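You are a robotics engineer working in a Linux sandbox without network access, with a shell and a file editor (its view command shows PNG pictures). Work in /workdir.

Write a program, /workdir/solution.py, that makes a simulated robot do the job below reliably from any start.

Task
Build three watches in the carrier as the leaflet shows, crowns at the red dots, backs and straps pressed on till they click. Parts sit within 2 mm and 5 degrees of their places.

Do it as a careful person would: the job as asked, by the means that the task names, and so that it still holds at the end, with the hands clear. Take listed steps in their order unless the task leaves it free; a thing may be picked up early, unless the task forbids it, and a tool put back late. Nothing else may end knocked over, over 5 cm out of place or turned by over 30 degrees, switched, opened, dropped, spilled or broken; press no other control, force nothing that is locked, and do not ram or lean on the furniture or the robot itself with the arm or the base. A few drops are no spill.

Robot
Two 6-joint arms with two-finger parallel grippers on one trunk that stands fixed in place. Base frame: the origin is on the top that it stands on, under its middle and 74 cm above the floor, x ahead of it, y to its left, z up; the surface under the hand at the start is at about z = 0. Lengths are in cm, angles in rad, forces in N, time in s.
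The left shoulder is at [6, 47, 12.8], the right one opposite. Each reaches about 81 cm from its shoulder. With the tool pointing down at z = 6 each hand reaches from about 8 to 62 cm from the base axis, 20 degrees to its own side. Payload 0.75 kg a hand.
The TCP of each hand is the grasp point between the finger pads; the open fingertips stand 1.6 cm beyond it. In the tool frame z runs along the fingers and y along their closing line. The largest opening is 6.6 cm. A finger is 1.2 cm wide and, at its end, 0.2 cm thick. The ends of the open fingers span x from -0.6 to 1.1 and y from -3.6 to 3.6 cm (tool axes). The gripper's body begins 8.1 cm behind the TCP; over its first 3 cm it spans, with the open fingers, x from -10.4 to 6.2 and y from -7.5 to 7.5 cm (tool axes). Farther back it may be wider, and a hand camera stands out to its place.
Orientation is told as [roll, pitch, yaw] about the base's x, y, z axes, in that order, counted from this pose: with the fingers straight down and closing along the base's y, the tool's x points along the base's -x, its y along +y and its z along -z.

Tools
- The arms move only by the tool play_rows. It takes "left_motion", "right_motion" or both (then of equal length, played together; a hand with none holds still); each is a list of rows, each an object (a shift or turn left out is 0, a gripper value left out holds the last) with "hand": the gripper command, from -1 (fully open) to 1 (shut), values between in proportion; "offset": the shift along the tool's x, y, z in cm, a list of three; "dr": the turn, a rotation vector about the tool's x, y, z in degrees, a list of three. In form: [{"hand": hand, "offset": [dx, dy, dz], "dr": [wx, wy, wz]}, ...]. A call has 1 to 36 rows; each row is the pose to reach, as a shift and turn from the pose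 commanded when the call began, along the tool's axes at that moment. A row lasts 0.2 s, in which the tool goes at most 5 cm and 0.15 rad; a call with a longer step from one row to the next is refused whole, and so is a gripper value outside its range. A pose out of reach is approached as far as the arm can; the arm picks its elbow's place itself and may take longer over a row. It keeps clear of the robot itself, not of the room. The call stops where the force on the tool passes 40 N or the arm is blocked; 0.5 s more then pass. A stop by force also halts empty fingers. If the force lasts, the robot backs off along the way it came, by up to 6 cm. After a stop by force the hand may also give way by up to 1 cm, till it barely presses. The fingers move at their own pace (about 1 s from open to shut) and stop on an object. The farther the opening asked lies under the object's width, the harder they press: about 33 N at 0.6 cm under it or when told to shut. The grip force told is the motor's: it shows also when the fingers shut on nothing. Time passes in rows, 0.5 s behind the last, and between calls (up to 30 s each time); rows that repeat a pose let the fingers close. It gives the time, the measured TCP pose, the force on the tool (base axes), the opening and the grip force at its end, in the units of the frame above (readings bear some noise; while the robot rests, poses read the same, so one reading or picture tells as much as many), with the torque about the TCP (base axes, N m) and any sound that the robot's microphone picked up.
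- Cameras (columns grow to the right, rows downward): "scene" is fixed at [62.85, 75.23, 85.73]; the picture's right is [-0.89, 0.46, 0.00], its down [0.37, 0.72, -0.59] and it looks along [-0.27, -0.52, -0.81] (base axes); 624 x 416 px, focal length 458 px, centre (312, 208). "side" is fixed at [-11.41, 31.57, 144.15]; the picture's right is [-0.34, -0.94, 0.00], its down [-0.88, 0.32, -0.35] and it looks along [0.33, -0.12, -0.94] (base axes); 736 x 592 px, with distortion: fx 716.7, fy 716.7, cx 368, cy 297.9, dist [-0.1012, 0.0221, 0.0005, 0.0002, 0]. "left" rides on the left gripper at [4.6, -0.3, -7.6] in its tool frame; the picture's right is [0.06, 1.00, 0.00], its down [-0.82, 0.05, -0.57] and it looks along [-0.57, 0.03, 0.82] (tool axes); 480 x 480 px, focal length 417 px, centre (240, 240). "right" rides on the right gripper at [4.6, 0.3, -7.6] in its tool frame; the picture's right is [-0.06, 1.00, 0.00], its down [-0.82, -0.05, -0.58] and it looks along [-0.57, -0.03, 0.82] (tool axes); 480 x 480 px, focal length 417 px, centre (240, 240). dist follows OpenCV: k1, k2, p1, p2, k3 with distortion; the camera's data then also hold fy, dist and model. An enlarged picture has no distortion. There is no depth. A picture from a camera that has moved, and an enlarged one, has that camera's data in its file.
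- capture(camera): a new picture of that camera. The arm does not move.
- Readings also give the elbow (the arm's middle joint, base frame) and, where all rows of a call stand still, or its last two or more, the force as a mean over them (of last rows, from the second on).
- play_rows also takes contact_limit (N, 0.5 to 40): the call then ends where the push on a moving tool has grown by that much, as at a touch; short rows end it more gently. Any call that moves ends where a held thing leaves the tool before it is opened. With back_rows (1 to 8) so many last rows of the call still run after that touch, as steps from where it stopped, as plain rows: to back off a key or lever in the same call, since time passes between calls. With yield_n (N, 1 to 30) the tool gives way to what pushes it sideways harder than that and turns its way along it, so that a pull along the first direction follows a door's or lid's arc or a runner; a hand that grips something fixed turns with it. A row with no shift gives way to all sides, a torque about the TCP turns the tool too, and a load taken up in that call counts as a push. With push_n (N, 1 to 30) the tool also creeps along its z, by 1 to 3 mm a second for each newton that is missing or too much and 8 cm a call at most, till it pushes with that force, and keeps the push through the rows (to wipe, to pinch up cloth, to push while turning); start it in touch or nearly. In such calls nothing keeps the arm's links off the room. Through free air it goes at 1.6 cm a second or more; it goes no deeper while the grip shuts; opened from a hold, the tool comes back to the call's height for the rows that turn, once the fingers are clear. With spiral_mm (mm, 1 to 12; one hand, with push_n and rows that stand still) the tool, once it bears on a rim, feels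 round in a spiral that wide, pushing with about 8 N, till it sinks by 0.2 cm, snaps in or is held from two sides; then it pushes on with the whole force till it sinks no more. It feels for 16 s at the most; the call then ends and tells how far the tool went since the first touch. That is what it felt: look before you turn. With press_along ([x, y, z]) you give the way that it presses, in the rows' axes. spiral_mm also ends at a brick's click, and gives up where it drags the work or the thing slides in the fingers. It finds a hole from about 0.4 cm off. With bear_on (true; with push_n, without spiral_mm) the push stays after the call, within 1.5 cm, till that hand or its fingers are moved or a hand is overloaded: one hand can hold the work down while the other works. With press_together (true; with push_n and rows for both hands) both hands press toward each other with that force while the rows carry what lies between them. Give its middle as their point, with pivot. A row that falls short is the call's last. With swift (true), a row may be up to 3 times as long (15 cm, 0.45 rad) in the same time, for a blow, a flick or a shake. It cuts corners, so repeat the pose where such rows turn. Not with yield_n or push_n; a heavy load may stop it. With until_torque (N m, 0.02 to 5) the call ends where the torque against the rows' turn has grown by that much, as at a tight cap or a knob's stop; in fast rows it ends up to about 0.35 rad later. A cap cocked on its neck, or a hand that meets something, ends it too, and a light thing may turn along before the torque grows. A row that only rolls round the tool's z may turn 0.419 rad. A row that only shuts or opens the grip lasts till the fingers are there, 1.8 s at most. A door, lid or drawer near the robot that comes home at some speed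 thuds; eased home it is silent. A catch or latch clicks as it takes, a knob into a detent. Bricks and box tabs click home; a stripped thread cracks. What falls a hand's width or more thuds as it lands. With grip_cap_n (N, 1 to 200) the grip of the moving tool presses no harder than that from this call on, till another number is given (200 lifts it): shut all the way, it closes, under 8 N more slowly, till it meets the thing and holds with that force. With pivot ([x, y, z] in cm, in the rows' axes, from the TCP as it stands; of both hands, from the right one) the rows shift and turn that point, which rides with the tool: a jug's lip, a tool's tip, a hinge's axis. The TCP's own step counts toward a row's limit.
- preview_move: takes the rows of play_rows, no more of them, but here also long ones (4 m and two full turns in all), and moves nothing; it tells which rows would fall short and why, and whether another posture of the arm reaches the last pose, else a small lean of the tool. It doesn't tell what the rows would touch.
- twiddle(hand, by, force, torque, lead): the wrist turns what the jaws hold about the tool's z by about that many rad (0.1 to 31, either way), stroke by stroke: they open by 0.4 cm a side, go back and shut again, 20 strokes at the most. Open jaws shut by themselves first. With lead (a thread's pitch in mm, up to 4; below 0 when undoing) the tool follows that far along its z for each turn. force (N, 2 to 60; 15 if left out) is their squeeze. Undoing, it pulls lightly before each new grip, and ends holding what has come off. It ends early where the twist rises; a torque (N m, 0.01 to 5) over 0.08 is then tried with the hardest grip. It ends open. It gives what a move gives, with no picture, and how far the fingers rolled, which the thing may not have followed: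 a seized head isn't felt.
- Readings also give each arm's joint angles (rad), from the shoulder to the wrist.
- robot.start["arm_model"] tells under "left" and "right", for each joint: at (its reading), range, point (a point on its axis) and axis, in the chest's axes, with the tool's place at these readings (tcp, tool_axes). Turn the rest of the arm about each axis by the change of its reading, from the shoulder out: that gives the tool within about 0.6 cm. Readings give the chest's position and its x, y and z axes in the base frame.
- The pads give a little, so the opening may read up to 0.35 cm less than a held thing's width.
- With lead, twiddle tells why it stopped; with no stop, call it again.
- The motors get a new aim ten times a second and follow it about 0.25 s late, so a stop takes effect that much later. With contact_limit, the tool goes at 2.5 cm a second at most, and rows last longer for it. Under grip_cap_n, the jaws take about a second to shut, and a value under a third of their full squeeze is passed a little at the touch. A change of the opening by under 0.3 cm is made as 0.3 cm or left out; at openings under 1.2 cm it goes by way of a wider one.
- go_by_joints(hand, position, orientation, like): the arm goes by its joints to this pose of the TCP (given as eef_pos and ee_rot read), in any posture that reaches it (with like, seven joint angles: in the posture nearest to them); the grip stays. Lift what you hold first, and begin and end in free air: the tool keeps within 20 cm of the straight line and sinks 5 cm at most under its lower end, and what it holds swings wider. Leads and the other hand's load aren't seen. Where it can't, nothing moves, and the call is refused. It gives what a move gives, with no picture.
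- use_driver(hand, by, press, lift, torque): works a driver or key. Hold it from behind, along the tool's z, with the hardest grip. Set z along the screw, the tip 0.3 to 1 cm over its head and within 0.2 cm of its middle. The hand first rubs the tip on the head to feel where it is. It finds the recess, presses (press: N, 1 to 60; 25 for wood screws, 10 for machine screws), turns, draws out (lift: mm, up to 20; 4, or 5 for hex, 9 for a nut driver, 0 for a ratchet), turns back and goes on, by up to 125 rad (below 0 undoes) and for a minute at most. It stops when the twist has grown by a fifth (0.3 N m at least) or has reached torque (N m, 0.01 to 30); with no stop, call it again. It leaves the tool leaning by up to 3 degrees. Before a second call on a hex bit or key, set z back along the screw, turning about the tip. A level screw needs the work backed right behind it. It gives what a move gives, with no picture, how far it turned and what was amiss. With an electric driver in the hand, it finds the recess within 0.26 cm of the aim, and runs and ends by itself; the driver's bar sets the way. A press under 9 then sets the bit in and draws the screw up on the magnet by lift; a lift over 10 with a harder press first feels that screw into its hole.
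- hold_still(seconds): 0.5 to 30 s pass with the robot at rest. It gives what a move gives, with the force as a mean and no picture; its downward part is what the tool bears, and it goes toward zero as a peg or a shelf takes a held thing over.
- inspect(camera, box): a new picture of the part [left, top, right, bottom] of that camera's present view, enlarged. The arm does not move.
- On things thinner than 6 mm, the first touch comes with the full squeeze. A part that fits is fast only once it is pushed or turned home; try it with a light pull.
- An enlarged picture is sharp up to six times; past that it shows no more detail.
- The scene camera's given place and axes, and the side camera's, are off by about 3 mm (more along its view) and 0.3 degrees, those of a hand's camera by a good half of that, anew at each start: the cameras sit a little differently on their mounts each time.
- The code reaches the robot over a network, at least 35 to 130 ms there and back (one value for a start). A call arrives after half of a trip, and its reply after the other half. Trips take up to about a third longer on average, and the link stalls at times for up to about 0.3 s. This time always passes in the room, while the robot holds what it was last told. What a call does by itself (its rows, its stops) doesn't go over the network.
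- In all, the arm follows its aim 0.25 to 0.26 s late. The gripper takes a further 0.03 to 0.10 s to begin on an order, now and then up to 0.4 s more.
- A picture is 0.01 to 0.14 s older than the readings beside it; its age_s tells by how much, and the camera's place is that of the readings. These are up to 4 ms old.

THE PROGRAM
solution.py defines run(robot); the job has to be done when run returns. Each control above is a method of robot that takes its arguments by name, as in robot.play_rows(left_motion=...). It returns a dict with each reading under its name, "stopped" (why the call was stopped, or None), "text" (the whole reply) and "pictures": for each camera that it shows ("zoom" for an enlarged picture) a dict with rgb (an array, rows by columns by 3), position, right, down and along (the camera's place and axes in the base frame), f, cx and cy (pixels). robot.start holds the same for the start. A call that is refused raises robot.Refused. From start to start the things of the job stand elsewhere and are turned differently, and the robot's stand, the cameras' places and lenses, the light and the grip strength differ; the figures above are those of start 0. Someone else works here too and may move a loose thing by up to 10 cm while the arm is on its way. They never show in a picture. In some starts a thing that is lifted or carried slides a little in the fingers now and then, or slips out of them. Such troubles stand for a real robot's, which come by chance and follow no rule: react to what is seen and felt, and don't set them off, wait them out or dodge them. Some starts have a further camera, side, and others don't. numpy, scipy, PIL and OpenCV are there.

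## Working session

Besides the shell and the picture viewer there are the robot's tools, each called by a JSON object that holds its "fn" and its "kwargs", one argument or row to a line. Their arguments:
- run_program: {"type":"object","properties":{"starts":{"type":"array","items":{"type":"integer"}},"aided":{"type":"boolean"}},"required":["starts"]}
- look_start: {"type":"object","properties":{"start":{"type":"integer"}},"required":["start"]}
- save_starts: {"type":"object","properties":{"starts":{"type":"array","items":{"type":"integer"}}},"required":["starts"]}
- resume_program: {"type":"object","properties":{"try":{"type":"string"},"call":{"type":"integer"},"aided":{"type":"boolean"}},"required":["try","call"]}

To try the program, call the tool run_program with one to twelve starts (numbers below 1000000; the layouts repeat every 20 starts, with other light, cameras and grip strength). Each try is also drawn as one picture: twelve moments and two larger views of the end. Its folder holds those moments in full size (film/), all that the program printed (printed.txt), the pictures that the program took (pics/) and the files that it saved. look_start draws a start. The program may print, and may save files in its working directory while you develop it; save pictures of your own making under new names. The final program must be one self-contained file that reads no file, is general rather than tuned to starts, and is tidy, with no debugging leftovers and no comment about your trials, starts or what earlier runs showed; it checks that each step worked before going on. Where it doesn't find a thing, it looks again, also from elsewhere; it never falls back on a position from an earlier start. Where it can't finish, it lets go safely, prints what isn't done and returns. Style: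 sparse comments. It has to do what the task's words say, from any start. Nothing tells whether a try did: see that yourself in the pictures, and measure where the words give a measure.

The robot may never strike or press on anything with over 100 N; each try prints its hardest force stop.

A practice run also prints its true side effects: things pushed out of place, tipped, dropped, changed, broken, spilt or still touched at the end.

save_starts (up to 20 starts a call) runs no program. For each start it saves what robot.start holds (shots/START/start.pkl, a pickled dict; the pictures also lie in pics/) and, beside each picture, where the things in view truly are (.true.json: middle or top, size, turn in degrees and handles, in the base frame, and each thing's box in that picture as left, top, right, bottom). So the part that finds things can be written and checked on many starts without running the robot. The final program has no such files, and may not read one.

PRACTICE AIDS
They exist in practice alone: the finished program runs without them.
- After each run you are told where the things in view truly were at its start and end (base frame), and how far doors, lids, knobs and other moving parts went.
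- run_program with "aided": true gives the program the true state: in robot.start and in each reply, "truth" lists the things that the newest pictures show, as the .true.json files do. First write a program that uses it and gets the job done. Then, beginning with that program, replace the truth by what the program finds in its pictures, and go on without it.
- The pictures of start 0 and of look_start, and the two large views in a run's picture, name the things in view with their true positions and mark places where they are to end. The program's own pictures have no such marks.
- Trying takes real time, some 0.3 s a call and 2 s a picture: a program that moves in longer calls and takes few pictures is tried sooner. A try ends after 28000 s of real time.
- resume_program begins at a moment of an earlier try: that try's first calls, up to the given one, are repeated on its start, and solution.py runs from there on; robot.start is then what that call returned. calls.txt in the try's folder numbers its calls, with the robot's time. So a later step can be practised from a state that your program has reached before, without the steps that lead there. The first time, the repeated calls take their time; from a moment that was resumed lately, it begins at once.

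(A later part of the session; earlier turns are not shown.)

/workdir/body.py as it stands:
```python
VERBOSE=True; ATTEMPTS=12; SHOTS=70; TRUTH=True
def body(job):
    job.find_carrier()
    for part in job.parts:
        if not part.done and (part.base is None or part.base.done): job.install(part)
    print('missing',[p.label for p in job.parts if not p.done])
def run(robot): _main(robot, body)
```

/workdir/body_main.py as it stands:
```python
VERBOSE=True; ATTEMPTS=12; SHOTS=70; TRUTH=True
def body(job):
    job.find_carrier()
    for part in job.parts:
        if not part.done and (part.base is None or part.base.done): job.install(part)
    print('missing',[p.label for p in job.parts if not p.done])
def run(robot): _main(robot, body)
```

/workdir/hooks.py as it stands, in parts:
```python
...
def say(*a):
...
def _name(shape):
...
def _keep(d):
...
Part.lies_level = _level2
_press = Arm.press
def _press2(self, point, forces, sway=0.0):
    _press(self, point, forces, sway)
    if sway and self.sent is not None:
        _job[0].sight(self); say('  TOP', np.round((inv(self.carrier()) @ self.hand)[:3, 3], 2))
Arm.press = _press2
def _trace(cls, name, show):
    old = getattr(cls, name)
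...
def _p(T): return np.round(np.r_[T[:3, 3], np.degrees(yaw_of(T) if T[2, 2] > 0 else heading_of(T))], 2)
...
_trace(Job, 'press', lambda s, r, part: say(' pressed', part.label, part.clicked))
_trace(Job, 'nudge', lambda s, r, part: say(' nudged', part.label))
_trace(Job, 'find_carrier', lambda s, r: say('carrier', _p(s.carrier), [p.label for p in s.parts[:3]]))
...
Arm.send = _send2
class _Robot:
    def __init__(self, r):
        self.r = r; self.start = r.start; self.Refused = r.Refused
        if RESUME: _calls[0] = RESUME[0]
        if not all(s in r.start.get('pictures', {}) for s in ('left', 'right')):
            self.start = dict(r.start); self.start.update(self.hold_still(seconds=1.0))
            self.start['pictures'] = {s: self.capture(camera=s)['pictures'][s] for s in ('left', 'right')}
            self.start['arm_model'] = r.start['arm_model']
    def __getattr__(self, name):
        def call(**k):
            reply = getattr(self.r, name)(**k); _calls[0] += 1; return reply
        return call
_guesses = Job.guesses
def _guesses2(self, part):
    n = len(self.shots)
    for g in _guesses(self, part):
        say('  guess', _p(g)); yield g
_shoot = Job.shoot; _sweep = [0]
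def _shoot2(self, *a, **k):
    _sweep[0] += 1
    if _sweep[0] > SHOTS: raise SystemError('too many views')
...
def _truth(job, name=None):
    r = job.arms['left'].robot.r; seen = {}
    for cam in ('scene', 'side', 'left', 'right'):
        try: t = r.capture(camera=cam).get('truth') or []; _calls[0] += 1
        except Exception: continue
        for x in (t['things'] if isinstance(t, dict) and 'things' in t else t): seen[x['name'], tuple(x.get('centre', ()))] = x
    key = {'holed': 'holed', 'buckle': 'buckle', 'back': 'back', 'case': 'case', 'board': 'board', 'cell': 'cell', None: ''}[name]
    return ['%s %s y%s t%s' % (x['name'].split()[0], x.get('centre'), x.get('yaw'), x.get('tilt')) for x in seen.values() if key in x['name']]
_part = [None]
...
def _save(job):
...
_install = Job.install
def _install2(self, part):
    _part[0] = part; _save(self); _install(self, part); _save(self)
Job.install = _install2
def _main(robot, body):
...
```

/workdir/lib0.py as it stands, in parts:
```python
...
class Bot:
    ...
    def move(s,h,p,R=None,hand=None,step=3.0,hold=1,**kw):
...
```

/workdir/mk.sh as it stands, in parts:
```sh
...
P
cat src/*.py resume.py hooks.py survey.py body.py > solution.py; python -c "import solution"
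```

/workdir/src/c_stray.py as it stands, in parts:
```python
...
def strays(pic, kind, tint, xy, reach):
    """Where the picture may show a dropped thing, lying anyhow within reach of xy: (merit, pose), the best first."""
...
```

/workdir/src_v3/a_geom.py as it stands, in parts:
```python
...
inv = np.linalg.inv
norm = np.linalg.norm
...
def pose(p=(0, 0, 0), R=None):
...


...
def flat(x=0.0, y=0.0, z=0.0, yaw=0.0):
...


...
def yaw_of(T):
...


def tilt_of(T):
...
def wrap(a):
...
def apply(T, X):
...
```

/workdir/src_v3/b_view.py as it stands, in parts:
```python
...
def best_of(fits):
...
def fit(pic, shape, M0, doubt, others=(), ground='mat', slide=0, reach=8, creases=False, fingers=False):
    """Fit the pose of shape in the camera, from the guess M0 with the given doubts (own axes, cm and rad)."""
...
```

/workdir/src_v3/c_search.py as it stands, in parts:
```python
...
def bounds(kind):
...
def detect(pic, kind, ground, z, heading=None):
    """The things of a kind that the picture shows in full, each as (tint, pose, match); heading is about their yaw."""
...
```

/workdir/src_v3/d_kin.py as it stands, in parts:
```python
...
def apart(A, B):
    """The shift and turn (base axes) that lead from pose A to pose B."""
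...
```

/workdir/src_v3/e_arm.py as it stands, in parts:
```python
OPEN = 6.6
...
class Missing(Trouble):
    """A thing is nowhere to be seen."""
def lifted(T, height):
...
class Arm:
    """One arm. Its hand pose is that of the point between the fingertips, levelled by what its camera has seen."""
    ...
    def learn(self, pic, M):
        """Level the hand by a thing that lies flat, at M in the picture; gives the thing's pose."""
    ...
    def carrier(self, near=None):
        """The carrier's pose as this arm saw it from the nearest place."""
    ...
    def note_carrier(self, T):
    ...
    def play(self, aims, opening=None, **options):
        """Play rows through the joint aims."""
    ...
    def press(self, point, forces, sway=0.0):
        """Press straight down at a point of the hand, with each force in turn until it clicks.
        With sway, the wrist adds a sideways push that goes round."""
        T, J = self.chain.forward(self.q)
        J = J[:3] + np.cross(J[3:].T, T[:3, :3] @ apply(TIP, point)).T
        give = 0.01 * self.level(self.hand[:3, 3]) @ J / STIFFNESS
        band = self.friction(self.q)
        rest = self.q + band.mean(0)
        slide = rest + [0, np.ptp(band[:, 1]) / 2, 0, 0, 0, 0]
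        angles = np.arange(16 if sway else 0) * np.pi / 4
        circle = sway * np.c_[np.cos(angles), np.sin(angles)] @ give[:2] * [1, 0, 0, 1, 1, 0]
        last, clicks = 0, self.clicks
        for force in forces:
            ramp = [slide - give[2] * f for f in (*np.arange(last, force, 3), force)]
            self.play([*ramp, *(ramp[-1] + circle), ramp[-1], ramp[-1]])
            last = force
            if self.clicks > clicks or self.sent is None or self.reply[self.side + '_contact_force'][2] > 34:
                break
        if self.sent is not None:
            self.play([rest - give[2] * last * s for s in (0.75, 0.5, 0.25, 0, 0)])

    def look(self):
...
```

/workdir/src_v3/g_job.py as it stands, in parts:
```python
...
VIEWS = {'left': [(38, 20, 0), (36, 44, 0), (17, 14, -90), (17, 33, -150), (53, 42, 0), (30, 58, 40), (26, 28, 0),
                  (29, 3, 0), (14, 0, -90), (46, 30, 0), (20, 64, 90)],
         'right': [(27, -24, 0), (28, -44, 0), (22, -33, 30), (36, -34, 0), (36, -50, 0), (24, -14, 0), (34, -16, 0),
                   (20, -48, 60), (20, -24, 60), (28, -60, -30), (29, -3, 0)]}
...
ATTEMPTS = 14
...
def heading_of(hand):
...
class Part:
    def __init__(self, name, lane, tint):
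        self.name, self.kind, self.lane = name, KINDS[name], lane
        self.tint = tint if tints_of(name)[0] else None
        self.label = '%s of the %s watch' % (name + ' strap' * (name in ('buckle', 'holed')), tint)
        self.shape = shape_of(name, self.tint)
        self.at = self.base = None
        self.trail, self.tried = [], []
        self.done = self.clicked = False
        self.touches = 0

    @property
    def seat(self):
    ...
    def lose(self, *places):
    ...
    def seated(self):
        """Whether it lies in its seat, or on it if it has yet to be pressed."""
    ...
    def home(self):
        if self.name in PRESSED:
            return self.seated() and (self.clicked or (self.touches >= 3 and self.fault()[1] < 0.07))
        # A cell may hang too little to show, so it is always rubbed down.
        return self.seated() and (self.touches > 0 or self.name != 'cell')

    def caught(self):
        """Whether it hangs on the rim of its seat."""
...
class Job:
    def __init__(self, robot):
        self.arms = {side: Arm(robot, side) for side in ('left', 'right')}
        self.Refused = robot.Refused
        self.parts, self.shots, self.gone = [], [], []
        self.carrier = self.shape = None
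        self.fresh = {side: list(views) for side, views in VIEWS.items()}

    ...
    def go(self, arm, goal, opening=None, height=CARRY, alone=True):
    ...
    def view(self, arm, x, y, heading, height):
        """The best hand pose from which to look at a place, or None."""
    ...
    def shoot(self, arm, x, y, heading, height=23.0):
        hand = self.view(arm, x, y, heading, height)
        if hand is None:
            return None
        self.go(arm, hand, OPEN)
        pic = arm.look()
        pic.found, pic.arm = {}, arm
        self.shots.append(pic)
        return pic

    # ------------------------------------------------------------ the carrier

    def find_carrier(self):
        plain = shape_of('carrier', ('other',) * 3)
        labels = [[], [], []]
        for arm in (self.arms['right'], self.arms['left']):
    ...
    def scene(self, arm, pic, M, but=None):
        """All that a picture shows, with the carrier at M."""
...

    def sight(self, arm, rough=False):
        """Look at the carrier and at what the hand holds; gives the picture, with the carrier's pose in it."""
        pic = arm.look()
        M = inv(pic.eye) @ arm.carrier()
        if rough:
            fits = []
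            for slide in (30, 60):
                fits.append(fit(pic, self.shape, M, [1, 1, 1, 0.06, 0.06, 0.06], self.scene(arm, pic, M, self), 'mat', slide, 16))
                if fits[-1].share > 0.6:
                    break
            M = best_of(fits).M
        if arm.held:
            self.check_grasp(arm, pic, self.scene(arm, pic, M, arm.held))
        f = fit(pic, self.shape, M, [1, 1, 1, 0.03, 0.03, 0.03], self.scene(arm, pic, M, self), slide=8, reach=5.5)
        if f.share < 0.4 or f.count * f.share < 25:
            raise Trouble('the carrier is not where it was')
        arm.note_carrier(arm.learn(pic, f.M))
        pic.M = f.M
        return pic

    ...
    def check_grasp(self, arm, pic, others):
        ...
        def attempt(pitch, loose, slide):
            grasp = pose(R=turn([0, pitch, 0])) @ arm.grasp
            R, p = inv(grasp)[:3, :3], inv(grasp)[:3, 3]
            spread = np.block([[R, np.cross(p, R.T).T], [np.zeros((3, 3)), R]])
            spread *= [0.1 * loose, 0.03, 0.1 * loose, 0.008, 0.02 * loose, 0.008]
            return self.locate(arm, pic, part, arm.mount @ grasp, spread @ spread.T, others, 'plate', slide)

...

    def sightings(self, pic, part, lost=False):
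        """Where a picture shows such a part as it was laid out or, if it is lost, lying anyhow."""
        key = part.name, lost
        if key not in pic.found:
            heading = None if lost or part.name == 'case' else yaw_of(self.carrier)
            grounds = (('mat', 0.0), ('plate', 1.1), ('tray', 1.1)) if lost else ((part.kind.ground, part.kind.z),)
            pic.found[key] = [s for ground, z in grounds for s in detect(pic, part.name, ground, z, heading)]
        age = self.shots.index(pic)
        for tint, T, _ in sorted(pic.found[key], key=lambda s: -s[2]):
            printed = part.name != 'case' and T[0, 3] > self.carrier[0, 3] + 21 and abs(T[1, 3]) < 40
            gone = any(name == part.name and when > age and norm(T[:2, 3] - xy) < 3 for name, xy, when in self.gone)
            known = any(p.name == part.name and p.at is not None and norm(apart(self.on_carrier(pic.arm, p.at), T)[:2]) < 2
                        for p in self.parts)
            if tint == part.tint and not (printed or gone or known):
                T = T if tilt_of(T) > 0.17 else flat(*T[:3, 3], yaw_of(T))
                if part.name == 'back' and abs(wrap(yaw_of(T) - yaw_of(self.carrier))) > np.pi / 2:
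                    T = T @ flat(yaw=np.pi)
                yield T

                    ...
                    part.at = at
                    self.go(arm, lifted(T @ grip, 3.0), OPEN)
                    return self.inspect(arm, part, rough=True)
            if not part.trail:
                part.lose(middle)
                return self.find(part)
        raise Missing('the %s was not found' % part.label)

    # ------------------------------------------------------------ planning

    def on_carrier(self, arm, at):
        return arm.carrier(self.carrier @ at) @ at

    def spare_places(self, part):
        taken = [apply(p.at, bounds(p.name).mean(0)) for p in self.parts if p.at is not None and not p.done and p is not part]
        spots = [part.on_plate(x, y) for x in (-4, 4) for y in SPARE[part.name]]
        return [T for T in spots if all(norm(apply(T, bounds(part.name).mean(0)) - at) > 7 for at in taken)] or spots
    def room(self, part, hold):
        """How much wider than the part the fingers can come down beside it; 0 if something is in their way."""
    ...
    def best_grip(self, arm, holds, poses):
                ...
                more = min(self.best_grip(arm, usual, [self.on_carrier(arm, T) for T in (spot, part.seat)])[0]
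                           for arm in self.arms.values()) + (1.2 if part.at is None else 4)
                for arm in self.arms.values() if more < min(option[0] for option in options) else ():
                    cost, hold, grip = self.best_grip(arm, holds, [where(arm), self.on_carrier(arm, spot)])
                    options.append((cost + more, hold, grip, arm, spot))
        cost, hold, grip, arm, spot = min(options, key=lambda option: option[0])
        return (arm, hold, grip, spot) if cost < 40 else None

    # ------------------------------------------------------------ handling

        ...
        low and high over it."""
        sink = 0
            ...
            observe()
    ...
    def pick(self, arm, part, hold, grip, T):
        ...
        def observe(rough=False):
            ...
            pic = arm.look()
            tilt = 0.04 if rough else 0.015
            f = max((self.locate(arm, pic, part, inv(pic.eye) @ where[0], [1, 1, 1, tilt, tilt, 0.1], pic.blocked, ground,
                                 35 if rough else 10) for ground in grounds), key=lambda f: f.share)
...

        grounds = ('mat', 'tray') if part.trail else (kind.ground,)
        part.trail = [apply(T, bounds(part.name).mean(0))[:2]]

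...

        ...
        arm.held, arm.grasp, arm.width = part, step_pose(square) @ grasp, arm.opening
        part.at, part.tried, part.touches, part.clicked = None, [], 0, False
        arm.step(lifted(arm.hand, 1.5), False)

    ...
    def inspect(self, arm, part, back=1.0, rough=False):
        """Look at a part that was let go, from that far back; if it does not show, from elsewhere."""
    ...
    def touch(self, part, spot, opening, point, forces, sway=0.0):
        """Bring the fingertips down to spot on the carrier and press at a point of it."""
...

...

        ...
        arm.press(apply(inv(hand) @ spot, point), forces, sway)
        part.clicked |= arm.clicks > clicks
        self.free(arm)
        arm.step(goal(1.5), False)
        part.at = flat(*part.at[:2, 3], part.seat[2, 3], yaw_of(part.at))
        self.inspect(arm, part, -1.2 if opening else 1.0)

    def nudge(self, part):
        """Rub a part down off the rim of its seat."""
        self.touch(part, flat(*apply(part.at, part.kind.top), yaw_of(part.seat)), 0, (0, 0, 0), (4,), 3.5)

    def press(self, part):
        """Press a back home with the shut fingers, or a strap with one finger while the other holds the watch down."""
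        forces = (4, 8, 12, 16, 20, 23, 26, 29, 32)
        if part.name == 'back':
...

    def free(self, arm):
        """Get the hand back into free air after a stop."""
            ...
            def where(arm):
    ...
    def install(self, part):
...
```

```bash
cd /workdir && python - <<'P'
import re
s=open('src/g_job.py').read()
def rep(a,b,n=1):
    global s
    assert s.count(a)>=1,a
    assert n==0 or s.count(a)==n,(a,s.count(a))
    s=s.replace(a,b)

# cell: felt height
rep("""        self.done = self.clicked = False
        self.touches = 0
""","""        self.done = self.clicked = False
        self.touches, self.proud = 0, np.inf
""")
rep("""        # A cell may hang too little to show, so it is always rubbed down.
        return self.seated() and (self.touches > 0 or self.name != 'cell')
""","""        if self.name == 'cell':
            # A cell fits tightly and may stand too little proud to show, so the fingertips feel its height.
            return self.caught() and self.proud < 0.05 * self.touches
        return self.seated()
""")
rep("""        part.clicked |= arm.clicks > clicks
        self.free(arm)
""","""        part.clicked |= arm.clicks > clicks
        self.free(arm)
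        if part.name == 'cell':
            self.sight(arm)
            part.proud = (inv(arm.carrier() @ part.seat) @ arm.hand @ inv(hand) @ spot)[2, 3] - part.kind.top[2]
""")
rep("""        self.touch(part, flat(*apply(part.at, part.kind.top), yaw_of(part.seat)), 0, (0, 0, 0), (4,), 3.5)
""","""        forces = (4, 9 + 4 * part.touches) if part.name == 'cell' else (4,)
        self.touch(part, flat(*apply(part.at, part.kind.top), yaw_of(part.seat)), 0, (0, 0, 0), forces, 3.0)
""")
rep("forces = (4, 8, 12, 16, 20, 23, 26, 29, 32)","forces = (4, 8, 12, 16, 20, 23, 26, 29, 32, 35)")

rep("""        pic = arm.look()
        M = inv(pic.eye) @ arm.carrier()
        if rough:
            fits = []
            for slide in (30, 60):
                fits.append(fit(pic, self.shape, M, [1, 1, 1, 0.06, 0.06, 0.06], self.scene(arm, pic, M, self), 'mat', slide, 16))
                if fits[-1].share > 0.6:
                    break
            M = best_of(fits).M
""","""        pic = arm.look()
        M = self.carrier_in(arm, pic).M if rough else inv(pic.eye) @ arm.carrier()
""")
rep("""    def sight(self, arm, rough=False):
""","""    def carrier_in(self, arm, pic):
        \"\"\"Fit the carrier in a picture that was taken after a long move.\"\"\"
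        M, fits = inv(pic.eye) @ arm.carrier(), []
        for slide in (30, 60):
            fits.append(fit(pic, self.shape, M, [1, 1, 1, 0.06, 0.06, 0.06], self.scene(arm, pic, M, self), 'mat', slide, 16))
            if fits[-1].share > 0.6:
                break
        return best_of(fits)

    def sight(self, arm, rough=False):
""")
a=s.index("    def sightings(self, pic, part, lost=False):"); b=s.index("    # ------------------------------------------------------------ planning")
s=s[:a]+'''    def screen(self, pic, part, poses):
        """Those of the poses that are no picture on the leaflet, no part already known and none taken away since."""
        age = self.shots.index(pic)
        for T in poses:
            printed = part.name != 'case' and T[0, 3] > self.carrier[0, 3] + 21 and abs(T[1, 3]) < 40
            gone = any(name == part.name and when > age and norm(T[:2, 3] - xy) < 3 for name, xy, when in self.gone)
            known = any(p.name == part.name and p.at is not None and norm(apart(self.on_carrier(pic.arm, p.at), T)[:2]) < 1.5
                        for p in self.parts)
            if not (printed or gone or known):
                T = T if tilt_of(T) > 0.17 else flat(*T[:3, 3], yaw_of(T))
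                yield T @ flat(yaw=np.pi * (part.name == 'back' and abs(wrap(yaw_of(T) - yaw_of(self.carrier))) > np.pi / 2))

    def sightings(self, pic, part):
        """Where a picture shows such a part as it was laid out."""
        if part.name not in pic.found:
            heading = None if part.name == 'case' else yaw_of(self.carrier)
            pic.found[part.name] = sorted(detect(pic, part.name, part.kind.ground, part.kind.z, heading), key=lambda s: -s[2])
        return list(self.screen(pic, part, (T for tint, T, _ in pic.found[part.name] if tint == part.tint)))

    def dropped(self, pic, part, xy, reach):
        """Where the newest picture shows such a part lying anyhow within reach of xy."""
        f, pic.known = self.carrier_in(pic.arm, pic), []
        if f.share > 0.6 and f.count > 120:
            pic.arm.note_carrier(pic.arm.learn(pic, f.M))
            pic.known = self.scene(pic.arm, pic, f.M)
        return list(self.screen(pic, part, (T for merit, T in strays(pic, part.name, part.tint, xy, reach) if merit > 1.15)))

    def search(self, part, places):
        """Look round places where a part was lost, from three sides."""
        for heading in np.radians([0, 70, -70]):
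            for xy in places:
                arm = min(self.arms.values(), key=lambda arm: norm(xy - arm.chain.shoulder[:2]))
                pic = self.shoot(arm, *xy, heading, 18.0)
                if pic:
                    yield from self.dropped(pic, part, xy, 11)[:2]

    def guesses(self, part):
        """Where the part may lie: where it was lost, else as seen before, else in new pictures, at last anywhere."""
        side = part.kind.side
        if part.trail:
            self.losses.append((part.name, part.tint, part.trail[0]))
            yield from self.search(part, part.trail)
        else:
            for pic in self.shots[::-1]:
                if pic.arm.side == side:
                    yield from self.sightings(pic, part)
            while self.fresh[side]:
                x, y, heading = self.fresh[side].pop(0)
                pic = self.shoot(self.arms[side], x, y, np.radians(heading))
                if pic:
                    yield from self.sightings(pic, part)
            yield from self.search(part, [xy for *sort, xy in self.losses if sort == [part.name, part.tint]])
        views = [(arm, x, y, np.radians(h)) for arm in self.arms.values() for x, y, h in VIEWS[arm.side]]
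        for arm, x, y, heading in sorted(views, key=lambda view: view[0].side != side):
            pic = self.shoot(arm, x, y, heading + 0.25, 20.0)
            if pic:
                yield from self.sightings(pic, part) or self.dropped(pic, part, (x, y), 13)[:1]

    def find(self, part):
        """The pose of a part, checked from close by; None if it lies on the carrier, where its place is noted."""
        for guess in self.guesses(part):
            plan = self.plan(part, lambda arm: guess)
            if plan is None:
                continue
            arm, _, grip, _ = plan
            middle = apply(guess, bounds(part.name).mean(0))[:2]
            self.gone.append((part.name, guess[:2, 3], len(self.shots)))
            pic = self.shoot(arm, *middle, heading_of(guess @ grip), 15.0 if part.name == 'holed' else 13.0)
            if not pic:
                continue
            seen = [] if part.trail else [T for T in self.sightings(pic, part) if part.tint or norm(apart(T, guess)[:2]) < 4]
            seen = sorted(seen, key=lambda T: norm(apart(T, guess)[:2])) or self.dropped(pic, part, middle, 4)
            if seen:
                T = seen[0]
                self.gone.append((part.name, T[:2, 3], len(self.shots)))
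                at = inv(arm.carrier()) @ T
                x, y, _ = apply(at, bounds(part.name).mean(0))
                if abs(x) > 12.5 or abs(y - 1.2) > 13.6:
                    return T
                part.at = at
                self.go(arm, lifted(T @ grip, 3.0), OPEN)
                return self.inspect(arm, part, rough=True)
            if not part.trail:
                part.lose(middle)
                return self.find(part)
        raise Missing('the %s was not found' % part.label)

'''+s[b:]
rep("self.parts, self.shots, self.gone = [], [], []","self.parts, self.shots, self.gone, self.losses = [], [], [], []")
rep("part.at, part.tried, part.touches, part.clicked = None, [], 0, False","part.at, part.tried, part.touches, part.proud, part.clicked = None, [], 0, np.inf, False")
open('src/g_job.py','w').write(s)

s=open('src/e_arm.py').read()
rep("""        With sway, the wrist adds a sideways push that goes round.""","""        With sway, the wrist adds to the first force a sideways push that goes round.""")
rep("self.play([*ramp, *(ramp[-1] + circle), ramp[-1], ramp[-1]])","self.play([*ramp, *(() if last else ramp[-1] + circle), ramp[-1], ramp[-1]])")
rep("'_contact_force'][2] > 34","'_contact_force'][2] > 36")
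open('src/e_arm.py','w').write(s)
P
grep -n "def plan" -A22 src/g_job.py | head -5
```

```text
433:    def plan(self, part, where):
434-        """The arm, hold and grip for a part that lies at where(arm), and the spare place, if it cannot go to its seat."""
435-        holds = [(hold, hold.cost + 1.2 * part.tried.count(hold) + 8 * (self.room(part, hold) == 0)) for hold in part.kind.holds]
436-        holds.sort(key=lambda pair: pair[1])
437-        options = [(*self.best_grip(arm, [pair for pair in holds if pair[0].seats], [where(arm), self.on_carrier(arm, part.seat)]),
```

```bash
cd /workdir && python - <<'P'
s=open('src/g_job.py').read()
def rep(a,b,n=1):
    global s
    assert s.count(a)==n,(a,s.count(a))
    s=s.replace(a,b)
a=s.index("    def plan(self, part, where):"); b=s.index("    # ------------------------------------------------------------ handling")
s=s[:a]+'''    def plan(self, part, where):
        """The arm, hold and grip for a part that lies at where(arm), and the spare place, if it cannot go to its seat."""
        T = where(self.arms[part.kind.side])
        holds = [(hold, hold.cost + 1.2 * part.tried.count(hold) + 8 * (self.room(part, hold) == 0)
                  + 8 * abs((T @ hold.hand)[2, 1])) for hold in part.kind.holds]
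        holds.sort(key=lambda pair: pair[1])
        options = [(np.inf,) * 5]
        # A part that lies aslant is gripped roughly, so it is first laid flat.
        if tilt_of(T) < 0.15:
            options += [(*self.best_grip(arm, [pair for pair in holds if pair[0].seats],
                                         [where(arm), self.on_carrier(arm, part.seat)]), arm, None) for arm in self.arms.values()]
        if min(option[0] for option in options) > 1.2:
            usual = [(hold, hold.cost) for hold in part.kind.holds if hold.seats]
            for spot in self.spare_places(part):
                more = min(self.best_grip(arm, usual, [self.on_carrier(arm, T) for T in (spot, part.seat)])[0]
                           for arm in self.arms.values()) + (1.2 if part.at is None else 4)
                for arm in self.arms.values() if more < min(option[0] for option in options) else ():
                    cost, hold, grip = self.best_grip(arm, holds, [where(arm), self.on_carrier(arm, spot)])
                    options.append((cost + more, hold, grip, arm, spot))
        cost, hold, grip, arm, spot = min(options, key=lambda option: option[0])
        return (arm, hold, grip, spot) if cost < 40 else None

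'''+s[b:]
rep("spread *= [0.1 * loose, 0.03, 0.1 * loose, 0.008, 0.02 * loose, 0.008]","spread *= [0.1 * loose, 0.03, 0.1 * loose, 0.008 * loose, 0.02 * loose, 0.008]")
rep("tilt = 0.04 if rough else 0.015\n","tilt = (0.04 if rough else 0.015) * (2 if strayed else 1)\n")
rep("""        grounds = ('mat', 'tray') if part.trail else (kind.ground,)
""","""        strayed = bool(part.trail)
        grounds = ('mat', 'tray') if strayed else (kind.ground,)
""")
open('src/g_job.py','w').write(s)

s=open('hooks.py').read()
rep("""        def call(**k):
            reply = getattr(self.r, name)(**k); _calls[0] += 1; return reply
""","""        def call(**k):
            drop = False
            if name == 'play_rows' and _armed[0]:
                arm = _armed[0]; key = arm.side + '_motion'
                if key in k and len(k[key]) > 6:
                    n = int(_rng.integers(2, len(k[key]) - 1)); rows = [dict(r) for r in k[key][:n + 2]]
                    rows[n - 1]['hand'] = float(1 - (arm.opening + 0.7) / 3.3); k = dict(k, **{key: rows}); _armed[0] = None; drop = True
            reply = getattr(self.r, name)(**k); _calls[0] += 1
            if drop: reply = dict(reply, stopped='HARNESS drop')
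            return reply
""")
rep("class _Robot:","""_armed = [None]; _rng = np.random.default_rng(int(time.time() * 1e6) % 2**32); DROP = 0; _dropped_parts = set()
_put = Job.put
def _put2(self, arm, spot):
    if DROP and arm.held not in _dropped_parts and _rng.random() < DROP: _armed[0] = arm; _dropped_parts.add(arm.held)
    try: _put(self, arm, spot)
    finally: _armed[0] = None
Job.put = _put2
_strays = strays; _last_truth = [None]
def strays(pic, kind, tint, xy, reach):
    r = _strays(pic, kind, tint, xy, reach); j = _job[0]
    say('  strays p%d' % pic.n, 'known' if pic.known else '', np.round(xy, 1), '; '.join('%.2f %s t%.0f' % (m, _p(T @ pose(bounds(kind).mean(0))), np.degrees(tilt_of(T))) for m, T in r[:3]))
    _keep(dict(n=pic.n, name='stray', kind=kind, tint=tint, xy=xy, reach=reach, eye=pic.eye, tints=j.tints, truth=_last_truth[0], share=0,
               known=[(_name(s), next((p.tint for p in j.parts if p.shape is s), None), M) for s, M in pic.known]))
    return r
_search = Job.search
def _search2(self, part, places):
    if DROP and len(places):
        for heading in np.radians([70, -70]):
            arm = min(self.arms.values(), key=lambda arm: norm(places[0] - arm.chain.shoulder[:2]))
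            pic = self.shoot(arm, *places[0], heading, 18.0)
            if pic: self.dropped(pic, part, places[0], 11)
    yield from _search(self, part, places)
Job.search = _search2
class _Robot:""")
rep("""    return ['%s %s y%s t%s' % (x['name'].split()[0]""","""    _last_truth[0] = [x for x in seen.values() if key in x['name']]
    return ['%s %s y%s t%s' % (x['name'].split()[0]""")
rep("""_press = Arm.press
def _press2(self, point, forces, sway=0.0):
    _press(self, point, forces, sway)
    if sway and self.sent is not None:
        _job[0].sight(self); say('  TOP', np.round((inv(self.carrier()) @ self.hand)[:3, 3], 2))
Arm.press = _press2
""","")
rep("say(' nudged', part.label))","say(' nudged', part.label, 'proud %.2f' % part.proud))")
rep("""    _part[0] = part; _save(self); _install(self, part); _save(self)
""","""    _part[0] = part; _sweep[0] = 0; _save(self)
    try: _install(self, part)
    except SystemError as e: say('   ! GAVE UP', part.label, e, '; '.join(_truth(self, part.name))); print('gave up', part.label)
    _save(self)
""")
open('hooks.py','w').write(s)
P
cat > body_drop.py <<'EOF'
VERBOSE=True; ATTEMPTS=12; SHOTS=16; TRUTH=True; DROP=0.7
def print(*a): say('   P', *a)
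def body(job):
    job.find_carrier()
    for part in job.parts:
        if not part.done and (part.base is None or part.base.done): job.install(part)
    sys.stdout.write('missing %s\n' % [p.label for p in job.parts if not p.done])
def run(robot): _main(robot, body)
EOF
sed -i 's/SHOTS=70/SHOTS=40/' body_main.py; cp body_drop.py body.py; sh mk.sh; pgrep -fa mem.txt; free -m
```

```text
               total        used        free      shared  buff/cache   available
Mem:            3984         400        3389          13         435        3584
Swap:              0           0           0
```

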